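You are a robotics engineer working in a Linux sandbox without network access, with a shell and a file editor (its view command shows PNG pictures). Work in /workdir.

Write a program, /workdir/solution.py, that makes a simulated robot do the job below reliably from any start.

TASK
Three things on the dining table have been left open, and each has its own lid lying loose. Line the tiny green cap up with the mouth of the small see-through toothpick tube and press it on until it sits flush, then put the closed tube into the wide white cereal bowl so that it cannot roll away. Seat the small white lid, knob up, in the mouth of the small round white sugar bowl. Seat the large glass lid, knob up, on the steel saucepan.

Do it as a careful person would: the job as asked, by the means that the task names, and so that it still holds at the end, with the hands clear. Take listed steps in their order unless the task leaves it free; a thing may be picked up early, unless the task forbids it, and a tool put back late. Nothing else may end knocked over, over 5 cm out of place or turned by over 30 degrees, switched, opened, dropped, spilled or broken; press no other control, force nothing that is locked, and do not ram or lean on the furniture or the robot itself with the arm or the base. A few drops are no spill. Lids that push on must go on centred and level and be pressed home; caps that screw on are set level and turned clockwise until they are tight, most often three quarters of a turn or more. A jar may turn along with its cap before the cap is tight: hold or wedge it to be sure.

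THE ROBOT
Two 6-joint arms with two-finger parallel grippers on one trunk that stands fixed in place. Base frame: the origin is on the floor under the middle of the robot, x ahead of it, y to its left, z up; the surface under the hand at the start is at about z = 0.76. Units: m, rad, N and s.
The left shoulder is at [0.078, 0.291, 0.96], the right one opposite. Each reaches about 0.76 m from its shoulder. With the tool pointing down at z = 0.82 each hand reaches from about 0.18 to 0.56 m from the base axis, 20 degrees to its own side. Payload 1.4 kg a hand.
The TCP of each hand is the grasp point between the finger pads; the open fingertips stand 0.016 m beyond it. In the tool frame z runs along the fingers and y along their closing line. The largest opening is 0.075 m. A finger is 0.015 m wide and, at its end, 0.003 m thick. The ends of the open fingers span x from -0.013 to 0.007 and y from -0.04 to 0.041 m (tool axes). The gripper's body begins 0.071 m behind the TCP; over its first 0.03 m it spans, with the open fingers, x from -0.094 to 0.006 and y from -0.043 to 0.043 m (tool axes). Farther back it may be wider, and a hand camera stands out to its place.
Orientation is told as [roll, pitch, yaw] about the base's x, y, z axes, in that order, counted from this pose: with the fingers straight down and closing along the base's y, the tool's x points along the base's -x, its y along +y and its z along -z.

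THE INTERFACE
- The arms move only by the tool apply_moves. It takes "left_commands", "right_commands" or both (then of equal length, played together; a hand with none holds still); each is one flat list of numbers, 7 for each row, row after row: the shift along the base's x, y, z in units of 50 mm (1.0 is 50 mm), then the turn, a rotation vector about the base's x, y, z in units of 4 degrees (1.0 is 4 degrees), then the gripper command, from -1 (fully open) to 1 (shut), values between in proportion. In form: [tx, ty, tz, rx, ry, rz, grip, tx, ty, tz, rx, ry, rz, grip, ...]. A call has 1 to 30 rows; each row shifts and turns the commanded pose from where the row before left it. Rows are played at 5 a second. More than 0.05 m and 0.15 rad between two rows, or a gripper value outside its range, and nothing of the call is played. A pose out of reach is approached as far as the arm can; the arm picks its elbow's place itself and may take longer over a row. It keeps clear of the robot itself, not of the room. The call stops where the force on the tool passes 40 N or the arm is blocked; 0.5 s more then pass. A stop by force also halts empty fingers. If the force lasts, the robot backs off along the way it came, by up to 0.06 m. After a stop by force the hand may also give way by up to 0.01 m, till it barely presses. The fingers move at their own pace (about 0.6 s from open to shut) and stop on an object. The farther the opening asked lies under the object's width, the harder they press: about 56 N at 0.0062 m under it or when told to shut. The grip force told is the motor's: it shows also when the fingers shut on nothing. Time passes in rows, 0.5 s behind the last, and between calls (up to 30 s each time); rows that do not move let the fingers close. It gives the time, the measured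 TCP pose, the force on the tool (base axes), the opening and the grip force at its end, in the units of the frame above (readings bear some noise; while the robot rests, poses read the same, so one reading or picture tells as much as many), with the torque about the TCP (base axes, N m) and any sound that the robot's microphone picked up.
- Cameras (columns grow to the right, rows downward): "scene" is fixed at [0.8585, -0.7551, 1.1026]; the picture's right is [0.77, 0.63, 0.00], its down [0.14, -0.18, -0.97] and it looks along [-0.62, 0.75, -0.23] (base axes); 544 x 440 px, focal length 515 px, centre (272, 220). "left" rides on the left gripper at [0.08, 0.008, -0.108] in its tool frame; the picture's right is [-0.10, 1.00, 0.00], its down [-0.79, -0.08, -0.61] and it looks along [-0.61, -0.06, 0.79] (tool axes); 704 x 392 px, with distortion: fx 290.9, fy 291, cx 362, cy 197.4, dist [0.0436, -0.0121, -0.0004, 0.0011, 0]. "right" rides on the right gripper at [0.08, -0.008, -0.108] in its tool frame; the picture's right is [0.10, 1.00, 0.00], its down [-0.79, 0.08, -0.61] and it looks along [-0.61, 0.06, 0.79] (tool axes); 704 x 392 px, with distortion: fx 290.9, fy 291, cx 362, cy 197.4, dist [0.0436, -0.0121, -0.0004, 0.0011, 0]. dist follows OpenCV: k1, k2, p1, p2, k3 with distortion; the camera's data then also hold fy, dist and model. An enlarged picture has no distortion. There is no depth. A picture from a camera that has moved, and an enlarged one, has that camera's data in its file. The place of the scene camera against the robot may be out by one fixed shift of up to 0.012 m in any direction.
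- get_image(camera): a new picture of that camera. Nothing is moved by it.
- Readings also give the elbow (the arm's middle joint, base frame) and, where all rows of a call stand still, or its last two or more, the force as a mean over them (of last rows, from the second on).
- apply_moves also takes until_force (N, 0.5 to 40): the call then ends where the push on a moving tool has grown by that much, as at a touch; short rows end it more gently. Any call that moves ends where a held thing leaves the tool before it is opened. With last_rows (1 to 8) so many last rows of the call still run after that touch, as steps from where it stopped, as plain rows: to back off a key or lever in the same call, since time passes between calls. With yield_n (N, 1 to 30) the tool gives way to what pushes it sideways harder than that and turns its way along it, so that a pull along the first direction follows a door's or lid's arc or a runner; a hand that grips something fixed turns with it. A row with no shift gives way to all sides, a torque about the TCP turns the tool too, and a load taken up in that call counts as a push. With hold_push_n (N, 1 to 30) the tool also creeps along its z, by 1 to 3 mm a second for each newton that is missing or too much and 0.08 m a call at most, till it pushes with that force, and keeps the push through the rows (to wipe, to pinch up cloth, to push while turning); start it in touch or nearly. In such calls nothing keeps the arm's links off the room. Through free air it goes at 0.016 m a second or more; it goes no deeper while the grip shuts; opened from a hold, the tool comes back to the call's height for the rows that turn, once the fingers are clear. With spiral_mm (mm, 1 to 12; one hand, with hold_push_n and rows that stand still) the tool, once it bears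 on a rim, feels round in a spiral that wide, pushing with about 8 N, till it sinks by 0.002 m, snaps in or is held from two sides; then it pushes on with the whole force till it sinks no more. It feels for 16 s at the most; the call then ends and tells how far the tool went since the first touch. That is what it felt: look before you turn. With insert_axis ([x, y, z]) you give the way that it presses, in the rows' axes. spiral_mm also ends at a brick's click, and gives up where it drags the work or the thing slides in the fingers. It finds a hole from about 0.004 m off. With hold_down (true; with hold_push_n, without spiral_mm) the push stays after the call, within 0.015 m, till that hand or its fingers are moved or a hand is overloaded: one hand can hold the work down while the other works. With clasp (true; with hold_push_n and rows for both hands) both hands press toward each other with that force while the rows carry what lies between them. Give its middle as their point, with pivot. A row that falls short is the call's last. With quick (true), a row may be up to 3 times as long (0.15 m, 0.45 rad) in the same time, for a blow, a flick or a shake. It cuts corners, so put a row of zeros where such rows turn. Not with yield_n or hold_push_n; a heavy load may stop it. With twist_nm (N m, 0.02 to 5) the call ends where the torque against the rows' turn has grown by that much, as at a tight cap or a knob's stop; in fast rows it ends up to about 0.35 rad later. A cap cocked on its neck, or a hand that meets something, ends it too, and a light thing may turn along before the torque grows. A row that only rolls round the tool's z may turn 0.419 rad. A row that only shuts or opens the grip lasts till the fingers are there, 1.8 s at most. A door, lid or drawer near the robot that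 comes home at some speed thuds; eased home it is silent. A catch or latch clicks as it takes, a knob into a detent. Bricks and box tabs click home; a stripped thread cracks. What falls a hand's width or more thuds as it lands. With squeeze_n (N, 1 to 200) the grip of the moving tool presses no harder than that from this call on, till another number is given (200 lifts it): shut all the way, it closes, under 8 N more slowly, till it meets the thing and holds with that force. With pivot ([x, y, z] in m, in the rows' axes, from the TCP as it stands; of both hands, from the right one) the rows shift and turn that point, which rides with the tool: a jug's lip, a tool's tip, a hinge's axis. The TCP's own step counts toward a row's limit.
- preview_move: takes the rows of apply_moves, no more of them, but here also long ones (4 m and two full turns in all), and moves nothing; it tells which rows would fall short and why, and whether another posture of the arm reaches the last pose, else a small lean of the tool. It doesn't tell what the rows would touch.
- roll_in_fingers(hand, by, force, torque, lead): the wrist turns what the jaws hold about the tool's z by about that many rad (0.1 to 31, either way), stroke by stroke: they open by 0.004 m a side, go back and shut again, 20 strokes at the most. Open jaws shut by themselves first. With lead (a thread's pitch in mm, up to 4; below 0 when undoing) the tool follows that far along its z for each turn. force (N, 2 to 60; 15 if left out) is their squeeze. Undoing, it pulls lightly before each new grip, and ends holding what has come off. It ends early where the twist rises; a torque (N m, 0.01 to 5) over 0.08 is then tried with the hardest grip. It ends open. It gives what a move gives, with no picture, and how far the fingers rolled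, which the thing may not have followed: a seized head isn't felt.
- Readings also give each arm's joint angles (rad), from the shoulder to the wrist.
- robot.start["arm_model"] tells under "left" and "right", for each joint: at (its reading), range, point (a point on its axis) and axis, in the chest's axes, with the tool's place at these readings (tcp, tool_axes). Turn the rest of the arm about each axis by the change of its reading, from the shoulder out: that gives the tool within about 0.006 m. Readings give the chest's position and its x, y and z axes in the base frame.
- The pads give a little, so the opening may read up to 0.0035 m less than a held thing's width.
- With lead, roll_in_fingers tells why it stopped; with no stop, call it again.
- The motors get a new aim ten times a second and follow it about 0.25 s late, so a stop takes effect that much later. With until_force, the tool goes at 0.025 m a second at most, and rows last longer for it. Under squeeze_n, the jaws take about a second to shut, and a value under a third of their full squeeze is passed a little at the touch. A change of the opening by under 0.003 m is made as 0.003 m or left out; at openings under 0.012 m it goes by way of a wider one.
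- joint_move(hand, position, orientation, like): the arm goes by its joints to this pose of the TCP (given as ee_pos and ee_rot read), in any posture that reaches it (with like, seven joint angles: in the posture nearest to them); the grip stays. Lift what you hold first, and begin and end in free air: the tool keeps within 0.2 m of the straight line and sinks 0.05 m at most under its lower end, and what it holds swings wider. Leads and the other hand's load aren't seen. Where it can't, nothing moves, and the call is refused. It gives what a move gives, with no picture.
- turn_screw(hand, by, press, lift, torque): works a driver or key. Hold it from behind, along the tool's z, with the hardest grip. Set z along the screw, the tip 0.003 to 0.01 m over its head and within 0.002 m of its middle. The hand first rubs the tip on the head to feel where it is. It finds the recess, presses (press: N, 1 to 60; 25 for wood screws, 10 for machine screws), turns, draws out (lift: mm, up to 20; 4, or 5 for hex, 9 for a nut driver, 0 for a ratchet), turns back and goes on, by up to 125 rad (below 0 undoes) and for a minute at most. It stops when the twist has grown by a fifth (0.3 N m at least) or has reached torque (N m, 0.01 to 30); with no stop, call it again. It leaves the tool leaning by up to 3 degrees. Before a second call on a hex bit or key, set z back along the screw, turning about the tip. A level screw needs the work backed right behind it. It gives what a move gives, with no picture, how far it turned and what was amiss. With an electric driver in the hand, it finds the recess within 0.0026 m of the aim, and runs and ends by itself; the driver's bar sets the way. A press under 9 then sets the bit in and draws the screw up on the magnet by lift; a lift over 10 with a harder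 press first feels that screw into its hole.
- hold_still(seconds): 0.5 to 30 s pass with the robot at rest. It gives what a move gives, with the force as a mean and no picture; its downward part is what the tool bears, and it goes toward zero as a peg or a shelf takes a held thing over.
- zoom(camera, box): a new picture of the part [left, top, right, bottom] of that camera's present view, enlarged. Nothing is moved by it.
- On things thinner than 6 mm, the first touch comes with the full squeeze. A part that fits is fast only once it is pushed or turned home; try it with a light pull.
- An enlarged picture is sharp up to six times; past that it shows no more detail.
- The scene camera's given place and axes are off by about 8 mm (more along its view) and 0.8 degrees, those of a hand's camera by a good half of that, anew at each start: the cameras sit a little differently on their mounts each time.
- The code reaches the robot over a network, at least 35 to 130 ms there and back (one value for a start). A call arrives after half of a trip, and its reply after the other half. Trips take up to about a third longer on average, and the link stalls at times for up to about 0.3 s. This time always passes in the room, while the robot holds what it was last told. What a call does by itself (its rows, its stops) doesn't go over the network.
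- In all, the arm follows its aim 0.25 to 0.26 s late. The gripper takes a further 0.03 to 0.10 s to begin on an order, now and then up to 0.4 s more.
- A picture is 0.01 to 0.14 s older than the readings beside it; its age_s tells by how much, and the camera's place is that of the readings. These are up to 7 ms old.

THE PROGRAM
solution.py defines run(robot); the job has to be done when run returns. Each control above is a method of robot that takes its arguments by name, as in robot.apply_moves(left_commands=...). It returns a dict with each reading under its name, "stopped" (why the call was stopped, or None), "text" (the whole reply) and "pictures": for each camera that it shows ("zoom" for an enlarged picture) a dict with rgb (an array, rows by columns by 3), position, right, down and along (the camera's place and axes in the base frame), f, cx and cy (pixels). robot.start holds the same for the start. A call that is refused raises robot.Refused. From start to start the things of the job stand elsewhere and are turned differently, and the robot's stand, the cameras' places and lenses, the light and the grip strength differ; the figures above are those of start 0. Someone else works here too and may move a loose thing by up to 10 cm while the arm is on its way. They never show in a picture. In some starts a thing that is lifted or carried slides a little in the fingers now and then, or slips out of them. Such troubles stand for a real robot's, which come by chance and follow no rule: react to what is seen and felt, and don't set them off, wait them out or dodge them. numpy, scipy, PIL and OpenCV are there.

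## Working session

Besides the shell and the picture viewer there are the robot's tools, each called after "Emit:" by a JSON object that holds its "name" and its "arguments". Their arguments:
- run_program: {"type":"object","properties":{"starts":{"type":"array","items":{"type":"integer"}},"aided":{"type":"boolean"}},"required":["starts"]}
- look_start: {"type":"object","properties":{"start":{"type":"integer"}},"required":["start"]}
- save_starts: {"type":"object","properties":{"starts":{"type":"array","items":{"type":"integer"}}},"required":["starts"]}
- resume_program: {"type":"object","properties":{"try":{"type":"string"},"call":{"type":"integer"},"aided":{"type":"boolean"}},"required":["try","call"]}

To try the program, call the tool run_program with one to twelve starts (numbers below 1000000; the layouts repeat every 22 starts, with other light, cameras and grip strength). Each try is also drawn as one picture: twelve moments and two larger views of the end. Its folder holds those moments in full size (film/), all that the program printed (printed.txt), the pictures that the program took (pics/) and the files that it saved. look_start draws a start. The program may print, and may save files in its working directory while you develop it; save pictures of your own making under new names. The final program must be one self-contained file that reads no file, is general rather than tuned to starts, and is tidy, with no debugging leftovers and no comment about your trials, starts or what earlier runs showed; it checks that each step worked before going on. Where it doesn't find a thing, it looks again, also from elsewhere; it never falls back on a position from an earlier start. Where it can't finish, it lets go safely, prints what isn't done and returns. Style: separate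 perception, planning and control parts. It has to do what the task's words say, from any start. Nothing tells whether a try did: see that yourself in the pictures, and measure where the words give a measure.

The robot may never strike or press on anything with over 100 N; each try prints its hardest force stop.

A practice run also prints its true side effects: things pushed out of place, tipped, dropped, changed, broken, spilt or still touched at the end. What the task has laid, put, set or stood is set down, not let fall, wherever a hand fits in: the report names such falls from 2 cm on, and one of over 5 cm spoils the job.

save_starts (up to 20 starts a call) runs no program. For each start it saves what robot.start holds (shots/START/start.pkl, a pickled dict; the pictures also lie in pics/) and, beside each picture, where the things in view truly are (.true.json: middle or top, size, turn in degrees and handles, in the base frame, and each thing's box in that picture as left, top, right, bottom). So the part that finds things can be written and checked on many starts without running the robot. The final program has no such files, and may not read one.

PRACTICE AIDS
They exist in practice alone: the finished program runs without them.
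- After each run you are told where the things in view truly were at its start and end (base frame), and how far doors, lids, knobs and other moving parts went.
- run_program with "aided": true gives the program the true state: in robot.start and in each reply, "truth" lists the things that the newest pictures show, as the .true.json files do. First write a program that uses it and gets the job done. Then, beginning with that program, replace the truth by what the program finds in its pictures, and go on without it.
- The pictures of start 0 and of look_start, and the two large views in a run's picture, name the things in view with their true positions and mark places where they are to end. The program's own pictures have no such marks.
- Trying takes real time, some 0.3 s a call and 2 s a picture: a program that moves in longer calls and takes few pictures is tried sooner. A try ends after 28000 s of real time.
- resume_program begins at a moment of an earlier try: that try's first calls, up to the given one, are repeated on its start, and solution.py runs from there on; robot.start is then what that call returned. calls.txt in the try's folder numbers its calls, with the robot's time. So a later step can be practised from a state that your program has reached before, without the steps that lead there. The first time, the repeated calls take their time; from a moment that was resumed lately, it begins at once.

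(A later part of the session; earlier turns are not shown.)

Emit:
{"name": "run_program", "arguments": {"starts": [463,485,432,433,434,435,436,437,438,439,440,442]}}

```text
start 463: the program ran to its end; ended at 356 s after 160 calls; force stops 0; side effects: none; picture: runs/038_start463/film.png
truly, at the start (base frame, m): sugar bowl lid middle [0.529, -0.14, 0.778], turned -9.0 degrees; sugar bowl middle [0.691, -0.2, 0.792], turned -160.0 degrees; toothpick tube middle [0.625, -0.001, 0.77], turned 90.0 degrees; cereal bowl middle [0.75, -0.031, 0.794], turned 95.0 degrees; saucepan lid middle [0.474, 0.249, 0.789], turned 32.0 degrees; saucepan middle [0.73, 0.313, 0.809], turned 90.0 degrees; lid middle [0.6, 0.09, 0.769], turned 90.0 degrees
truly, at the end (base frame, m): sugar bowl lid middle [0.689, -0.2, 0.836], turned -54.0 degrees; sugar bowl middle [0.69, -0.201, 0.792], turned -161.0 degrees; toothpick tube middle [0.75, -0.033, 0.779], turned 59.0 degrees; cereal bowl middle [0.75, -0.031, 0.794], turned 95.0 degrees; saucepan lid middle [0.731, 0.231, 0.875], turned 77.0 degrees; saucepan middle [0.73, 0.313, 0.809], turned 90.0 degrees
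All done.

start 485: the program ran to its end; ended at 423 s after 191 calls; force stops 0; side effects: none; picture: runs/038_start485/film.png
truly, at the start (base frame, m): sugar bowl lid middle [0.529, -0.14, 0.778], turned -9.0 degrees; sugar bowl middle [0.691, -0.2, 0.792], turned -160.0 degrees; toothpick tube middle [0.625, 0.0, 0.77], turned 90.0 degrees; cereal bowl middle [0.75, -0.031, 0.794], turned 95.0 degrees; saucepan lid middle [0.474, 0.249, 0.789], turned 32.0 degrees; saucepan middle [0.73, 0.314, 0.809], turned 90.0 degrees; lid middle [0.6, 0.09, 0.769], turned 90.0 degrees
truly, at the end (base frame, m): sugar bowl lid middle [0.692, -0.199, 0.836], turned -50.0 degrees; sugar bowl middle [0.691, -0.2, 0.792], turned -160.0 degrees; cereal bowl middle [0.75, -0.031, 0.794], turned 95.0 degrees; saucepan lid middle [0.731, 0.231, 0.875], turned -13.0 degrees; saucepan middle [0.73, 0.314, 0.809], turned 90.0 degrees
Trouble: the sugar lid slipped out of the fingers
All done.

start 432: the program ran to its end; ended at 459 s after 224 calls; force stops 0; side effects: none; picture: runs/038_start432/film.png
truly, at the start (base frame, m): sugar bowl lid middle [0.38, -0.231, 0.778], turned 86.0 degrees; sugar bowl middle [0.599, -0.179, 0.792], turned -21.0 degrees; toothpick tube middle [0.475, 0.049, 0.77], turned 90.0 degrees; cereal bowl middle [0.604, 0.074, 0.794], turned 81.0 degrees; saucepan lid middle [0.311, 0.326, 0.789], turned 119.0 degrees; saucepan middle [0.58, 0.363, 0.809], turned 90.0 degrees; lid middle [0.45, 0.14, 0.769], turned 90.0 degrees
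truly, at the end (base frame, m): sugar bowl lid middle [0.599, -0.18, 0.836], turned 152.0 degrees; sugar bowl middle [0.599, -0.179, 0.792], turned -21.0 degrees; toothpick tube middle [0.613, 0.074, 0.793], turned 112.0 degrees; cereal bowl middle [0.604, 0.074, 0.794], turned 81.0 degrees; saucepan lid middle [0.581, 0.28, 0.875], turned -172.0 degrees; saucepan middle [0.58, 0.363, 0.809], turned 90.0 degrees; lid middle [0.613, 0.074, 0.813], turned 116.0 degrees
Trouble: the sugar lid slipped out of the fingers
Trouble: the glass lid isn't where it was
Trouble: the glass lid slipped out of the fingers
Trouble: the glass lid slipped out of the fingers
All done.

start 433: the program ran to its end; ended at 308 s after 161 calls; force stops 0; side effects: none; picture: runs/038_start433/film.png
truly, at the start (base frame, m): sugar bowl lid middle [0.417, -0.257, 0.778], turned 104.0 degrees; sugar bowl middle [0.634, -0.269, 0.792], turned 91.0 degrees; toothpick tube middle [0.475, -0.101, 0.77], turned 90.0 degrees; cereal bowl middle [0.602, -0.116, 0.794], turned -88.0 degrees; saucepan lid middle [0.313, 0.22, 0.789], turned -114.0 degrees; saucepan middle [0.58, 0.213, 0.809], turned 90.0 degrees; lid middle [0.45, -0.01, 0.769], turned 90.0 degrees
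truly, at the end (base frame, m): sugar bowl lid middle [0.634, -0.269, 0.836], turned 157.0 degrees; sugar bowl middle [0.634, -0.269, 0.792], turned 91.0 degrees; toothpick tube middle [0.603, -0.117, 0.779], turned 54.0 degrees; cereal bowl middle [0.602, -0.116, 0.794], turned -88.0 degrees; saucepan lid middle [0.581, 0.13, 0.875], turned -39.0 degrees; saucepan middle [0.58, 0.213, 0.809], turned 90.0 degrees; lid middle [0.586, -0.105, 0.779], turned 54.0 degrees
All done.

start 434: the program ran to its end; ended at 348 s after 165 calls; force stops 0; side effects: none; picture: runs/038_start434/film.png
truly, at the start (base frame, m): sugar bowl lid middle [0.501, -0.225, 0.778], turned 19.0 degrees; sugar bowl middle [0.612, -0.063, 0.792], turned 166.0 degrees; toothpick tube middle [0.525, 0.099, 0.77], turned 90.0 degrees; cereal bowl middle [0.63, 0.09, 0.794], turned 90.0 degrees; saucepan lid middle [0.37, 0.26, 0.789], turned -81.0 degrees; saucepan middle [0.63, 0.413, 0.809], turned 90.0 degrees; lid middle [0.5, 0.19, 0.769], turned 90.0 degrees
truly, at the end (base frame, m): sugar bowl lid middle [0.613, -0.062, 0.836], turned 71.0 degrees; sugar bowl middle [0.612, -0.063, 0.792], turned 166.0 degrees; toothpick tube middle [0.641, 0.09, 0.793], turned 113.0 degrees; cereal bowl middle [0.63, 0.09, 0.794], turned 90.0 degrees; saucepan lid middle [0.629, 0.329, 0.876], turned -31.0 degrees; saucepan middle [0.63, 0.413, 0.809], turned 90.0 degrees; lid middle [0.6, -0.655, 0.997], turned 90.0 degrees; lid middle [0.641, 0.09, 0.813], turned 115.0 degrees; orange flask middle [0.6, -0.655, 0.884], turned 90.0 degrees
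All done.

start 435: the program ran to its end; ended at 336 s after 170 calls; force stops 0; side effects: none; picture: runs/038_start435/film.png
truly, at the start (base frame, m): sugar bowl lid middle [0.419, -0.182, 0.778], turned -77.0 degrees; sugar bowl middle [0.528, -0.304, 0.792], turned 19.0 degrees; toothpick tube middle [0.475, -0.001, 0.77], turned 90.0 degrees; cereal bowl middle [0.58, -0.01, 0.794], turned 90.0 degrees; saucepan lid middle [0.317, 0.33, 0.789], turned 124.0 degrees; saucepan middle [0.58, 0.313, 0.809], turned 90.0 degrees; lid middle [0.45, 0.09, 0.769], turned 90.0 degrees; lid middle [0.55, -0.755, 0.997], turned 90.0 degrees; orange flask middle [0.55, -0.755, 0.884], turned 90.0 degrees
truly, at the end (base frame, m): sugar bowl lid middle [0.528, -0.304, 0.836], turned -52.0 degrees; sugar bowl middle [0.528, -0.304, 0.792], turned 19.0 degrees; toothpick tube middle [0.579, -0.009, 0.779], turned 44.0 degrees; cereal bowl middle [0.58, -0.01, 0.794], turned 90.0 degrees; saucepan lid middle [0.581, 0.231, 0.875], turned 168.0 degrees; saucepan middle [0.58, 0.313, 0.809], turned 90.0 degrees
All done.

start 436: the program ran to its end; ended at 327 s after 156 calls; force stops 0; side effects: none; picture: runs/038_start436/film.png
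truly, at the start (base frame, m): sugar bowl lid middle [0.55, -0.236, 0.778], turned -21.0 degrees; sugar bowl middle [0.667, -0.161, 0.792], turned -3.0 degrees; toothpick tube middle [0.575, -0.001, 0.77], turned 90.0 degrees; cereal bowl middle [0.68, -0.01, 0.794], turned 90.0 degrees; saucepan lid middle [0.387, 0.295, 0.789], turned 77.0 degrees; saucepan middle [0.68, 0.313, 0.809], turned 90.0 degrees; lid middle [0.55, 0.09, 0.769], turned 90.0 degrees
truly, at the end (base frame, m): sugar bowl lid middle [0.668, -0.161, 0.836], turned -44.0 degrees; sugar bowl middle [0.667, -0.161, 0.792], turned -3.0 degrees; toothpick tube middle [0.681, -0.01, 0.779], turned 79.0 degrees; cereal bowl middle [0.68, -0.01, 0.794], turned 90.0 degrees; saucepan lid middle [0.681, 0.232, 0.876], turned 16.0 degrees; saucepan middle [0.681, 0.314, 0.809], turned 90.0 degrees
All done.

start 437: the program ran to its end; ended at 315 s after 159 calls; force stops 0; side effects: none; picture: runs/038_start437/film.png
truly, at the start (base frame, m): sugar bowl lid middle [0.52, -0.26, 0.778], turned 90.0 degrees; sugar bowl middle [0.535, -0.146, 0.792], turned 12.0 degrees; toothpick tube middle [0.575, -0.051, 0.77], turned 90.0 degrees; cereal bowl middle [0.68, -0.06, 0.794], turned 90.0 degrees; saucepan lid middle [0.434, 0.293, 0.789], turned -79.0 degrees; saucepan middle [0.68, 0.263, 0.809], turned 90.0 degrees; lid middle [0.55, 0.04, 0.769], turned 90.0 degrees
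truly, at the end (base frame, m): sugar bowl lid middle [0.535, -0.146, 0.836], turned 143.0 degrees; sugar bowl middle [0.535, -0.146, 0.792], turned 12.0 degrees; toothpick tube middle [0.68, -0.062, 0.779], turned 61.0 degrees; cereal bowl middle [0.68, -0.06, 0.794], turned 90.0 degrees; saucepan lid middle [0.681, 0.18, 0.875], turned -131.0 degrees; saucepan middle [0.68, 0.263, 0.809], turned 90.0 degrees
All done.

start 438: the program ran to its end; ended at 360 s after 180 calls; force stops 0; side effects: none; picture: runs/038_start438/film.png
truly, at the start (base frame, m): sugar bowl lid middle [0.501, -0.171, 0.778], turned 2.0 degrees; sugar bowl middle [0.663, -0.172, 0.792], turned 140.0 degrees; toothpick tube middle [0.525, 0.049, 0.77], turned 90.0 degrees; cereal bowl middle [0.64, 0.063, 0.794], turned 91.0 degrees; saucepan lid middle [0.371, 0.281, 0.789], turned 4.0 degrees; saucepan middle [0.63, 0.363, 0.809], turned 90.0 degrees; lid middle [0.5, 0.14, 0.769], turned 90.0 degrees; lid middle [0.6, -0.705, 0.997], turned 90.0 degrees; orange flask middle [0.6, -0.705, 0.884], turned 90.0 degrees
truly, at the end (base frame, m): sugar bowl lid middle [0.664, -0.172, 0.836], turned 31.0 degrees; sugar bowl middle [0.663, -0.172, 0.792], turned 140.0 degrees; toothpick tube middle [0.647, 0.06, 0.793], turned 83.0 degrees; cereal bowl middle [0.64, 0.063, 0.794], turned 91.0 degrees; saucepan lid middle [0.63, 0.281, 0.875], turned -48.0 degrees; saucepan middle [0.63, 0.363, 0.809], turned 90.0 degrees
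All done.

start 439: the program ran to its end; ended at 322 s after 161 calls; force stops 0; side effects: none; picture: runs/038_start439/film.png
truly, at the start (base frame, m): sugar bowl lid middle [0.492, -0.184, 0.778], turned -101.0 degrees; sugar bowl middle [0.609, -0.121, 0.792], turned 2.0 degrees; toothpick tube middle [0.525, 0.049, 0.77], turned 90.0 degrees; cereal bowl middle [0.661, 0.031, 0.794], turned 92.0 degrees; saucepan lid middle [0.389, 0.312, 0.789], turned 14.0 degrees; saucepan middle [0.63, 0.363, 0.809], turned 90.0 degrees; lid middle [0.5, 0.14, 0.769], turned 90.0 degrees; lid middle [0.6, -0.705, 0.997], turned 90.0 degrees; orange flask middle [0.6, -0.705, 0.884], turned 90.0 degrees
truly, at the end (base frame, m): sugar bowl lid middle [0.608, -0.122, 0.836], turned -63.0 degrees; sugar bowl middle [0.609, -0.121, 0.792], turned 2.0 degrees; toothpick tube middle [0.66, 0.033, 0.779], turned 49.0 degrees; cereal bowl middle [0.661, 0.031, 0.794], turned 92.0 degrees; saucepan lid middle [0.631, 0.279, 0.876], turned -46.0 degrees; saucepan middle [0.63, 0.363, 0.809], turned 90.0 degrees
All done.

start 440: the program ran to its end; ended at 295 s after 162 calls; force stops 0; side effects: none; picture: runs/038_start440/film.png
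truly, at the start (base frame, m): sugar bowl lid middle [0.385, -0.093, 0.778], turned 175.0 degrees; sugar bowl middle [0.589, -0.281, 0.792], turned 4.0 degrees; toothpick tube middle [0.425, -0.001, 0.77], turned 90.0 degrees; cereal bowl middle [0.53, -0.01, 0.794], turned 90.0 degrees; saucepan lid middle [0.327, 0.269, 0.789], turned 7.0 degrees; saucepan middle [0.53, 0.313, 0.809], turned 90.0 degrees; lid middle [0.4, 0.09, 0.769], turned 90.0 degrees; lid middle [0.5, -0.755, 0.997], turned 90.0 degrees; orange flask middle [0.5, -0.755, 0.884], turned 90.0 degrees
truly, at the end (base frame, m): sugar bowl lid middle [0.589, -0.28, 0.836], turned -170.0 degrees; sugar bowl middle [0.589, -0.281, 0.792], turned 4.0 degrees; toothpick tube middle [0.534, -0.013, 0.779], turned 72.0 degrees; cereal bowl middle [0.53, -0.01, 0.794], turned 90.0 degrees; saucepan lid middle [0.531, 0.229, 0.876], turned 75.0 degrees; saucepan middle [0.53, 0.313, 0.809], turned 90.0 degrees; lid middle [0.514, -0.007, 0.779], turned 73.0 degrees
All done.

start 442: the program ran to its end; ended at 300 s after 157 calls; force stops 0; side effects: none; picture: runs/038_start442/film.png
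truly, at the start (base frame, m): sugar bowl lid middle [0.391, -0.123, 0.778], turned 54.0 degrees; sugar bowl middle [0.625, -0.208, 0.792], turned 174.0 degrees; toothpick tube middle [0.475, 0.049, 0.77], turned 90.0 degrees; cereal bowl middle [0.58, 0.04, 0.794], turned 90.0 degrees; saucepan lid middle [0.297, 0.252, 0.789], turned -171.0 degrees; saucepan middle [0.58, 0.363, 0.809], turned 90.0 degrees; lid middle [0.45, 0.14, 0.769], turned 90.0 degrees; lid middle [0.55, -0.705, 0.997], turned 90.0 degrees; orange flask middle [0.55, -0.705, 0.884], turned 90.0 degrees
truly, at the end (base frame, m): sugar bowl lid middle [0.625, -0.209, 0.836], turned -21.0 degrees; sugar bowl middle [0.625, -0.209, 0.792], turned 174.0 degrees; toothpick tube middle [0.58, 0.042, 0.779], turned 46.0 degrees; cereal bowl middle [0.58, 0.04, 0.794], turned 90.0 degrees; saucepan lid middle [0.579, 0.28, 0.876], turned 128.0 degrees; saucepan middle [0.58, 0.363, 0.809], turned 90.0 degrees; lid middle [0.566, 0.056, 0.779], turned 46.0 degrees
All done.
```

```bash
cd /workdir; ./lg 038_start432 'close_in|TROUBLE|left the|glass lid OK|squeeze' 175 | sed -n '/close_in left glass/,$p' | head -50; ./lg 038_start485 '_accept . closed' 150
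```

```text
[142 271.9] >> close_in left glass lid T[29 0 45]z[-0.57 0 -0.82] T[318 321 814]z[0.29 -0.5 -0.82]
[146 277.0] !! TROUBLE in close_in the glass lid isn't where it was
[149 295.0] #120 propose l glass lid OK f291 q[0.73] c0.96 at [317 256 789] 3.8s
[149 295.0] #121 _accept l glass lid OK f291 q[0.73] c0.96 at [317 260 789]
[151 308.6] #124 track l glass lid OK f291 q[0.73 0.73] c0.62 in [-1.2 -0.7 -0.2] 0.0 at [318 259 789]
[152 308.6] #125 track l glass lid OK f664 q[0.79] c0.63 in [0 -0.1 0 ] 0.1 at [318 259 789]
[152 308.6] >> close_in left glass lid T[29 0 45]z[-0.57 0 -0.82] T[315 258 814]z[0.35 0.46 -0.82]
[155 317.6] #126 track l glass lid OK f568 q[0.68 0.68] c0.73 in [0 -0.5 0.4] 0.1 at [318 259 789] 3.3s
[157 322.3] #127 track l glass lid OK f508 q[0.7 0.67] c0.74 in [-0.1 -0.3 0.4] 0.1 at [318 259 789] 3.1s
[161 329.0] #128 track l glass lid OK f482 q[0.67 0.67] c0.74 in [-0.4 -0.6 0.3] 0.1 at [318 259 789] 5.3s
[166 340.4] mv l3 [310 270 811] F[-2 1 2] o39.9 {'squeeze_n': 55} 
[168 342.4] #129 track l glass lid OK f486 q[0.73 0.73] c0.70 in [0 -0.4 0.2] 0.2 at [320 259 816] ax [0 0 1]
[169 344.9] mv l20 [319 268 930] F[0 -1 0] o0.0 stopped in row 4 (left hand): the held thing left the tool; the commanded pose is now the measured one 
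[170 346.4] !! TROUBLE in seat_lid the glass lid slipped out of the fingers
[173 352.3] #132 propose l glass lid OK f291 q[0.75] c0.93 at [321 258 789] 3.5s
[173 352.3] #133 _accept l glass lid OK f291 q[0.75] c0.93 at [321 258 789]
[175 360.6] #136 track l glass lid OK f291 q[0.73] c0.66 in [0.7 -0.9 0.1] 0.1 at [321 258 789]
[176 360.6] #137 track l glass lid OK f681 q[0.78] c0.66 in [0 -0.1 0 ] 0.1 at [321 258 789]
[176 360.6] >> close_in left glass lid T[29 0 45]z[-0.57 0 -0.82] T[320 256 814]z[0.35 0.45 -0.82]
[179 366.1] #138 track l glass lid OK f588 q[0.67 0.67] c0.75 in [0.3 -0.6 0.2] 0.1 at [321 258 789] 4.6s
[181 372.1] #139 track l glass lid OK f532 q[0.69 0.69] c0.76 in [-0.7 -0.2 0.2] 0.1 at [321 258 789] 2.7s
[183 376.2] #140 track l glass lid OK f489 q[0.67 0.67] c0.75 in [0.2 -0.1 0.3] 0.0 at [321 258 789] 4.3s
[184 382.0] mv l3 [312 270 811] F[-2 0 2] o40.0 {'squeeze_n': 55} 
[185 383.8] mv l6 [316 270 844] F[0 1 0] o0.0 stopped in row 5 (left hand): the held thing left the tool; the commanded pose is now the measured one off [3.8 0.3 5 ] 1.6
[186 385.4] !! TROUBLE in pick the glass lid slipped out of the fingers
[189 391.4] #143 propose l glass lid OK f291 q[0.77] c0.93 at [319 259 789] 1.6s
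[189 391.4] #144 _accept l glass lid OK f291 q[0.77] c0.93 at [319 259 789]
[191 400.2] #147 track l glass lid OK f291 q[0.8] c0.71 in [1.3 -1.6 -0.3] 0.1 at [320 260 789]
[192 400.2] #148 track l glass lid OK f726 q[0.79] c0.71 in [0 -0.1 0 ] 0.0 at [320 260 789]
[192 400.2] >> close_in left glass lid T[21 0 50]z[-0.42 0 -0.91] T[319 261 814]z[0.05 -0.42 -0.91]
[195 404.4] #149 track l glass lid OK f595 q[0.75 0.75] c0.74 in [0.2 0.1 0.3] 0.0 at [320 260 789]
[197 406.2] #150 track l glass lid OK f542 q[0.75 0.75] c0.72 in [-0.4 -0.1 0.3] 0.0 at [320 260 789]
[199 407.9] #151 track l glass lid OK f506 q[0.72 0.72] c0.72 in [0.3 0 0.2] 0.0 at [320 259 789]
[200 409.8] mv l3 [308 271 810] F[-1 0 3] o40.1 {'squeeze_n': 55} 
[202 411.6] #152 track l glass lid OK f504 q[0.78 0.77] c0.67 in [0 0 -0] 0.2 at [316 259 817] ax [0.01 0 1 ]
[205 418.8] #155 track l glass lid OK f510 q[0.74 0.74] c0.67 in [-0.6 0.4 -1 ] 2.9 at [589 257 907] ax [0.01 0.05 1 ] 6.9s
[207 428.1] #157 track l glass lid OK f508 q[0.73] c0.67 in [-0.2 -0.1 0 ] 0.1 at [590 260 897] ax [0 0 1]
[209 429.7] #159 track l glass lid OK f508 q[0.77] c0.67 in [-0.2 0 0.2] 0.0 at [590 262 892] ax [0 0 1]
[219 446.5] #162 track l glass lid OK f291 q[0.71 0.71] c1.00 in [-0.8 -0.9 -0.5] 0.4 at [590 261 874]
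[220 446.5] #165 track l glass lid OK f676 q[0.76] c1.00 in [0 -0.1 0.1] 0.0 at [590 261 873]
[223 455.5] #168 track l glass lid OK f291 q[0.66 0.66] c0.76 in [1 -0.9 0 ] 0.0 at [590 261 872] 1.8s
[224 455.5] #173 track r glass lid OK f291 q[0.69 0.69] c0.36 in [0.3 -0.3 -0.1] 0.3 at [589 261 873]
[92 174.4] #85 _accept l closed tube OK f979 q[0.73] c0.95 at [743 -29 778] ax [-0.86 0.5 0.01]
```

Emit:
{"name": "run_program", "arguments": {"starts": [5001,5002,5003,5004,5005,5006,5007,5008,5009,5010,5011,5012]}}

```text
start 5001: the program ran to its end; ended at 344 s after 161 calls; force stops 0; side effects: none; picture: runs/039_start5001/film.png
truly, at the start (base frame, m): sugar bowl lid middle [0.418, -0.12, 0.778], turned 4.0 degrees; sugar bowl middle [0.651, -0.185, 0.792], turned 134.0 degrees; toothpick tube middle [0.525, 0.049, 0.77], turned 90.0 degrees; cereal bowl middle [0.63, 0.04, 0.794], turned 90.0 degrees; saucepan lid middle [0.379, 0.284, 0.789], turned 104.0 degrees; saucepan middle [0.63, 0.363, 0.809], turned 90.0 degrees; lid middle [0.5, 0.14, 0.769], turned 90.0 degrees; lid middle [0.6, -0.705, 0.997], turned 90.0 degrees; orange flask middle [0.6, -0.705, 0.884], turned 90.0 degrees
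truly, at the end (base frame, m): sugar bowl lid middle [0.652, -0.185, 0.836], turned -64.0 degrees; sugar bowl middle [0.651, -0.185, 0.792], turned 135.0 degrees; toothpick tube middle [0.629, 0.041, 0.779], turned 79.0 degrees; cereal bowl middle [0.63, 0.04, 0.794], turned 90.0 degrees; saucepan lid middle [0.629, 0.28, 0.876], turned 44.0 degrees; saucepan middle [0.63, 0.363, 0.809], turned 90.0 degrees
All done.

start 5002: the program ran to its end; ended at 324 s after 170 calls; force stops 0; side effects: none; picture: runs/039_start5002/film.png
truly, at the start (base frame, m): sugar bowl lid middle [0.457, -0.198, 0.778], turned -171.0 degrees; sugar bowl middle [0.667, -0.328, 0.792], turned 10.0 degrees; toothpick tube middle [0.525, -0.101, 0.77], turned 90.0 degrees; cereal bowl middle [0.638, -0.113, 0.794], turned -90.0 degrees; saucepan lid middle [0.381, 0.18, 0.789], turned 112.0 degrees; saucepan middle [0.63, 0.213, 0.809], turned 90.0 degrees; lid middle [0.5, -0.01, 0.769], turned 90.0 degrees
truly, at the end (base frame, m): sugar bowl lid middle [0.667, -0.327, 0.836], turned -134.0 degrees; sugar bowl middle [0.667, -0.328, 0.792], turned 10.0 degrees; toothpick tube middle [0.638, -0.11, 0.779], turned 56.0 degrees; cereal bowl middle [0.638, -0.113, 0.794], turned -90.0 degrees; saucepan lid middle [0.631, 0.129, 0.875], turned 172.0 degrees; saucepan middle [0.63, 0.213, 0.809], turned 90.0 degrees; lid middle [0.621, -0.099, 0.779], turned 56.0 degrees
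All done.

start 5003: the program ran to its end; ended at 303 s after 159 calls; force stops 0; side effects: none; picture: runs/039_start5003/film.png
truly, at the start (base frame, m): sugar bowl lid middle [0.494, -0.305, 0.778], turned 127.0 degrees; sugar bowl middle [0.619, -0.325, 0.792], turned 108.0 degrees; toothpick tube middle [0.525, -0.051, 0.77], turned 90.0 degrees; cereal bowl middle [0.655, -0.083, 0.794], turned -81.0 degrees; saucepan lid middle [0.363, 0.161, 0.789], turned 78.0 degrees; saucepan middle [0.63, 0.263, 0.809], turned 90.0 degrees; lid middle [0.5, 0.04, 0.769], turned 90.0 degrees
truly, at the end (base frame, m): sugar bowl lid middle [0.619, -0.324, 0.836], turned 90.0 degrees; sugar bowl middle [0.619, -0.325, 0.792], turned 109.0 degrees; toothpick tube middle [0.652, -0.083, 0.779], turned 57.0 degrees; cereal bowl middle [0.655, -0.083, 0.794], turned -81.0 degrees; saucepan lid middle [0.631, 0.18, 0.875], turned 145.0 degrees; saucepan middle [0.63, 0.263, 0.809], turned 90.0 degrees
All done.

start 5004: the program ran to its end; ended at 295 s after 154 calls; force stops 0; side effects: none; picture: runs/039_start5004/film.png
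truly, at the start (base frame, m): sugar bowl lid middle [0.404, -0.082, 0.778], turned 28.0 degrees; sugar bowl middle [0.605, -0.079, 0.792], turned -4.0 degrees; toothpick tube middle [0.475, 0.099, 0.77], turned 90.0 degrees; cereal bowl middle [0.611, 0.101, 0.794], turned -92.0 degrees; saucepan lid middle [0.35, 0.395, 0.789], turned 69.0 degrees; saucepan middle [0.58, 0.413, 0.809], turned 90.0 degrees; lid middle [0.45, 0.19, 0.769], turned 90.0 degrees; orange flask middle [0.55, -0.655, 0.884], turned 90.0 degrees; lid middle [0.55, -0.655, 0.997], turned 90.0 degrees
truly, at the end (base frame, m): sugar bowl lid middle [0.606, -0.079, 0.836], turned 67.0 degrees; sugar bowl middle [0.605, -0.079, 0.792], turned -4.0 degrees; toothpick tube middle [0.61, 0.101, 0.779], turned 98.0 degrees; cereal bowl middle [0.611, 0.101, 0.794], turned -92.0 degrees; saucepan lid middle [0.579, 0.329, 0.875], turned -7.0 degrees; saucepan middle [0.58, 0.413, 0.809], turned 90.0 degrees; lid middle [0.55, -0.655, 0.997], turned 90.0 degrees; orange flask middle [0.55, -0.655, 0.884], turned 90.0 degrees; lid middle [0.59, 0.099, 0.779], turned 98.0 degrees
All done.

start 5005: the program ran to its end; ended at 311 s after 158 calls; force stops 0; side effects: none; picture: runs/039_start5005/film.png
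truly, at the start (base frame, m): sugar bowl lid middle [0.494, -0.134, 0.778], turned -119.0 degrees; sugar bowl middle [0.636, -0.258, 0.792], turned -56.0 degrees; toothpick tube middle [0.575, -0.001, 0.77], turned 90.0 degrees; cereal bowl middle [0.699, -0.014, 0.794], turned 180.0 degrees; saucepan lid middle [0.403, 0.117, 0.789], turned 79.0 degrees; saucepan middle [0.68, 0.313, 0.809], turned 90.0 degrees; lid middle [0.55, 0.09, 0.769], turned 90.0 degrees
truly, at the end (base frame, m): sugar bowl lid middle [0.637, -0.258, 0.836], turned -97.0 degrees; sugar bowl middle [0.636, -0.258, 0.792], turned -56.0 degrees; toothpick tube middle [0.695, -0.012, 0.779], turned 64.0 degrees; cereal bowl middle [0.699, -0.014, 0.794], turned 180.0 degrees; saucepan lid middle [0.681, 0.23, 0.875], turned 146.0 degrees; saucepan middle [0.68, 0.313, 0.809], turned 90.0 degrees
All done.

start 5006: the program ran to its end; ended at 385 s after 180 calls; force stops 0; side effects: none; picture: runs/039_start5006/film.png
truly, at the start (base frame, m): sugar bowl lid middle [0.457, -0.342, 0.778], turned -39.0 degrees; sugar bowl middle [0.659, -0.267, 0.792], turned 82.0 degrees; toothpick tube middle [0.475, -0.101, 0.77], turned 90.0 degrees; cereal bowl middle [0.596, -0.091, 0.794], turned -179.0 degrees; saucepan lid middle [0.323, 0.184, 0.789], turned -147.0 degrees; saucepan middle [0.58, 0.213, 0.809], turned 90.0 degrees; lid middle [0.45, -0.01, 0.769], turned 90.0 degrees
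truly, at the end (base frame, m): sugar bowl lid middle [0.659, -0.266, 0.836], turned -77.0 degrees; sugar bowl middle [0.658, -0.267, 0.792], turned 82.0 degrees; toothpick tube middle [0.594, -0.093, 0.779], turned 70.0 degrees; cereal bowl middle [0.596, -0.091, 0.794], turned -179.0 degrees; saucepan lid middle [0.58, 0.131, 0.876], turned -85.0 degrees; saucepan middle [0.58, 0.213, 0.809], turned 90.0 degrees; lid middle [0.575, -0.086, 0.779], turned 70.0 degrees
Trouble: the sugar lid slipped out of the fingers
All done.

start 5007: the program ran to its end; ended at 370 s after 186 calls; force stops 0; side effects: none; picture: runs/039_start5007/film.png
truly, at the start (base frame, m): sugar bowl lid middle [0.393, -0.291, 0.778], turned 173.0 degrees; sugar bowl middle [0.556, -0.285, 0.792], turned 123.0 degrees; toothpick tube middle [0.425, -0.101, 0.77], turned 90.0 degrees; cereal bowl middle [0.53, -0.11, 0.794], turned 90.0 degrees; saucepan lid middle [0.252, 0.089, 0.789], turned -175.0 degrees; saucepan middle [0.53, 0.213, 0.809], turned 90.0 degrees; lid middle [0.4, -0.01, 0.769], turned 90.0 degrees
truly, at the end (base frame, m): sugar bowl lid middle [0.557, -0.286, 0.836], turned -153.0 degrees; sugar bowl middle [0.556, -0.285, 0.792], turned 123.0 degrees; toothpick tube middle [0.528, -0.109, 0.779], turned 55.0 degrees; cereal bowl middle [0.53, -0.11, 0.794], turned 90.0 degrees; saucepan lid middle [0.529, 0.13, 0.876], turned -92.0 degrees; saucepan middle [0.53, 0.213, 0.809], turned 90.0 degrees; lid middle [0.511, -0.097, 0.779], turned 55.0 degrees
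Trouble: the sugar lid isn't where it was
All done.

start 5008: the program ran to its end; ended at 323 s after 158 calls; force stops 0; side effects: none; picture: runs/039_start5008/film.png
truly, at the start (base frame, m): sugar bowl lid middle [0.38, -0.231, 0.778], turned 86.0 degrees; sugar bowl middle [0.599, -0.179, 0.792], turned -21.0 degrees; toothpick tube middle [0.475, 0.049, 0.77], turned 90.0 degrees; cereal bowl middle [0.604, 0.074, 0.794], turned 81.0 degrees; saucepan lid middle [0.311, 0.326, 0.789], turned 119.0 degrees; saucepan middle [0.58, 0.363, 0.809], turned 90.0 degrees; lid middle [0.45, 0.14, 0.769], turned 90.0 degrees
truly, at the end (base frame, m): sugar bowl lid middle [0.598, -0.179, 0.836], turned 20.0 degrees; sugar bowl middle [0.6, -0.179, 0.792], turned -21.0 degrees; toothpick tube middle [0.613, 0.074, 0.793], turned 113.0 degrees; cereal bowl middle [0.604, 0.074, 0.794], turned 81.0 degrees; saucepan lid middle [0.581, 0.28, 0.875], turned 48.0 degrees; saucepan middle [0.58, 0.363, 0.809], turned 90.0 degrees; lid middle [0.613, 0.074, 0.813], turned 119.0 degrees
All done.

start 5009: the program ran to its end; ended at 318 s after 167 calls; force stops 0; side effects: none; picture: runs/039_start5009/film.png
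truly, at the start (base frame, m): sugar bowl lid middle [0.417, -0.257, 0.778], turned 104.0 degrees; sugar bowl middle [0.634, -0.269, 0.792], turned 91.0 degrees; toothpick tube middle [0.475, -0.101, 0.77], turned 90.0 degrees; cereal bowl middle [0.602, -0.116, 0.794], turned -88.0 degrees; saucepan lid middle [0.313, 0.22, 0.789], turned -114.0 degrees; saucepan middle [0.58, 0.213, 0.809], turned 90.0 degrees; lid middle [0.45, -0.01, 0.769], turned 90.0 degrees
truly, at the end (base frame, m): sugar bowl lid middle [0.635, -0.27, 0.836], turned 156.0 degrees; sugar bowl middle [0.634, -0.269, 0.792], turned 91.0 degrees; toothpick tube middle [0.608, -0.109, 0.779], turned 64.0 degrees; cereal bowl middle [0.602, -0.116, 0.794], turned -88.0 degrees; saucepan lid middle [0.58, 0.131, 0.875], turned -47.0 degrees; saucepan middle [0.58, 0.213, 0.809], turned 90.0 degrees; lid middle [0.59, -0.1, 0.779], turned 66.0 degrees
All done.

start 5010: the program ran to its end; ended at 380 s after 180 calls; force stops 0; side effects: none; picture: runs/039_start5010/film.png
truly, at the start (base frame, m): sugar bowl lid middle [0.501, -0.225, 0.778], turned 19.0 degrees; sugar bowl middle [0.612, -0.063, 0.792], turned 166.0 degrees; toothpick tube middle [0.525, 0.099, 0.77], turned 90.0 degrees; cereal bowl middle [0.63, 0.09, 0.794], turned 90.0 degrees; saucepan lid middle [0.37, 0.26, 0.789], turned -81.0 degrees; saucepan middle [0.63, 0.413, 0.809], turned 90.0 degrees; lid middle [0.5, 0.19, 0.769], turned 90.0 degrees; lid middle [0.6, -0.655, 0.997], turned 90.0 degrees; orange flask middle [0.6, -0.655, 0.884], turned 90.0 degrees
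truly, at the end (base frame, m): sugar bowl lid middle [0.612, -0.063, 0.836], turned 67.0 degrees; sugar bowl middle [0.612, -0.063, 0.792], turned 166.0 degrees; toothpick tube middle [0.63, 0.091, 0.779], turned 53.0 degrees; cereal bowl middle [0.63, 0.09, 0.794], turned 90.0 degrees; saucepan lid middle [0.631, 0.329, 0.875], turned -13.0 degrees; saucepan middle [0.63, 0.413, 0.809], turned 90.0 degrees; lid middle [0.6, -0.655, 0.997], turned 90.0 degrees; orange flask middle [0.6, -0.655, 0.884], turned 90.0 degrees
Trouble: the sugar lid slipped out of the fingers
All done.

start 5011: the program ran to its end; ended at 311 s after 160 calls; force stops 0; side effects: none; picture: runs/039_start5011/film.png
truly, at the start (base frame, m): sugar bowl lid middle [0.419, -0.182, 0.778], turned -77.0 degrees; sugar bowl middle [0.528, -0.304, 0.792], turned 19.0 degrees; toothpick tube middle [0.475, -0.001, 0.77], turned 90.0 degrees; cereal bowl middle [0.58, -0.01, 0.794], turned 90.0 degrees; saucepan lid middle [0.317, 0.33, 0.789], turned 124.0 degrees; saucepan middle [0.58, 0.313, 0.809], turned 90.0 degrees; lid middle [0.45, 0.09, 0.769], turned 90.0 degrees; lid middle [0.55, -0.755, 0.997], turned 90.0 degrees; orange flask middle [0.55, -0.755, 0.884], turned 90.0 degrees
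truly, at the end (base frame, m): sugar bowl lid middle [0.529, -0.303, 0.836], turned -136.0 degrees; sugar bowl middle [0.528, -0.304, 0.792], turned 19.0 degrees; toothpick tube middle [0.562, -0.097, 0.779], turned 64.0 degrees; cereal bowl middle [0.564, -0.098, 0.794], turned 89.0 degrees; saucepan lid middle [0.579, 0.229, 0.875], turned 48.0 degrees; saucepan middle [0.58, 0.313, 0.809], turned 90.0 degrees; lid middle [0.543, -0.088, 0.779], turned 64.0 degrees
All done.

start 5012: the program ran to its end; ended at 334 s after 162 calls; force stops 0; side effects: none; picture: runs/039_start5012/film.png
truly, at the start (base frame, m): sugar bowl lid middle [0.55, -0.236, 0.778], turned -21.0 degrees; sugar bowl middle [0.667, -0.161, 0.792], turned -3.0 degrees; toothpick tube middle [0.575, -0.001, 0.77], turned 90.0 degrees; cereal bowl middle [0.68, -0.01, 0.794], turned 90.0 degrees; saucepan lid middle [0.387, 0.295, 0.789], turned 77.0 degrees; saucepan middle [0.68, 0.313, 0.809], turned 90.0 degrees; lid middle [0.55, 0.09, 0.769], turned 90.0 degrees
truly, at the end (base frame, m): sugar bowl lid middle [0.666, -0.162, 0.836], turned -44.0 degrees; sugar bowl middle [0.667, -0.161, 0.792], turned -3.0 degrees; toothpick tube middle [0.685, -0.003, 0.779], turned 72.0 degrees; cereal bowl middle [0.68, -0.01, 0.794], turned 90.0 degrees; saucepan lid middle [0.681, 0.231, 0.875], turned 17.0 degrees; saucepan middle [0.68, 0.313, 0.809], turned 90.0 degrees
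All done.
```

```bash
cd /workdir && cat src/[a-h]_*.py > solution.py && wc -l solution.py && awk 'length>120' solution.py | wc -l; python3 unused.py; python3 -m pyflakes solution.py; grep -n "open(\|pickle\|imwrite\|truth\|savez" solution.py; grep -n -i "start \|trial\|earlier run" solution.py | head -30
```

```text
2310 solution.py
0
976:                return self._open(hand, self.robot.zoom(camera=hand.side, box=box)["pictures"]["zoom"])
977:        view = self._open(hand, self.robot.get_image(camera=hand.side)["pictures"][hand.side])
981:    def _open(self, hand, picture):
1746:    def open(self, hand, opening=Gripper.WIDEST):
1833:                self.arms.open(hand)
1847:                self.arms.open(hand)
1883:        self.arms.open(hand, width + SPREAD)
1896:            self.arms.open(hand, width + SPREAD)
1912:            self.arms.open(hand)
1938:        self.arms.open(hand, opening)
1974:        self.arms.open(hand, 0)
2132:            self.arms.open(other, other.opening + SPREAD)
428:    start = points @ planes[:, :3].T + planes[:, 3] - margin
430:    crossing = -start / np.where(np.abs(rate) < 1e-12, 1e-12, rate)
1018:            return best_fit([fit] + [self._fit(view, thing, start, covariance, 4) for start in starts])
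1127:            for start in neighbours(view, shape, best.fit.pose)[:4 if thing.small or best.fit.quality > 0.75 else None]:
1229:Push = namedtuple("Push", "hand thing start shift")
1979:        start = shifted(push.start, thing.middle - planned)
python3.13: No module named pyflakes
```

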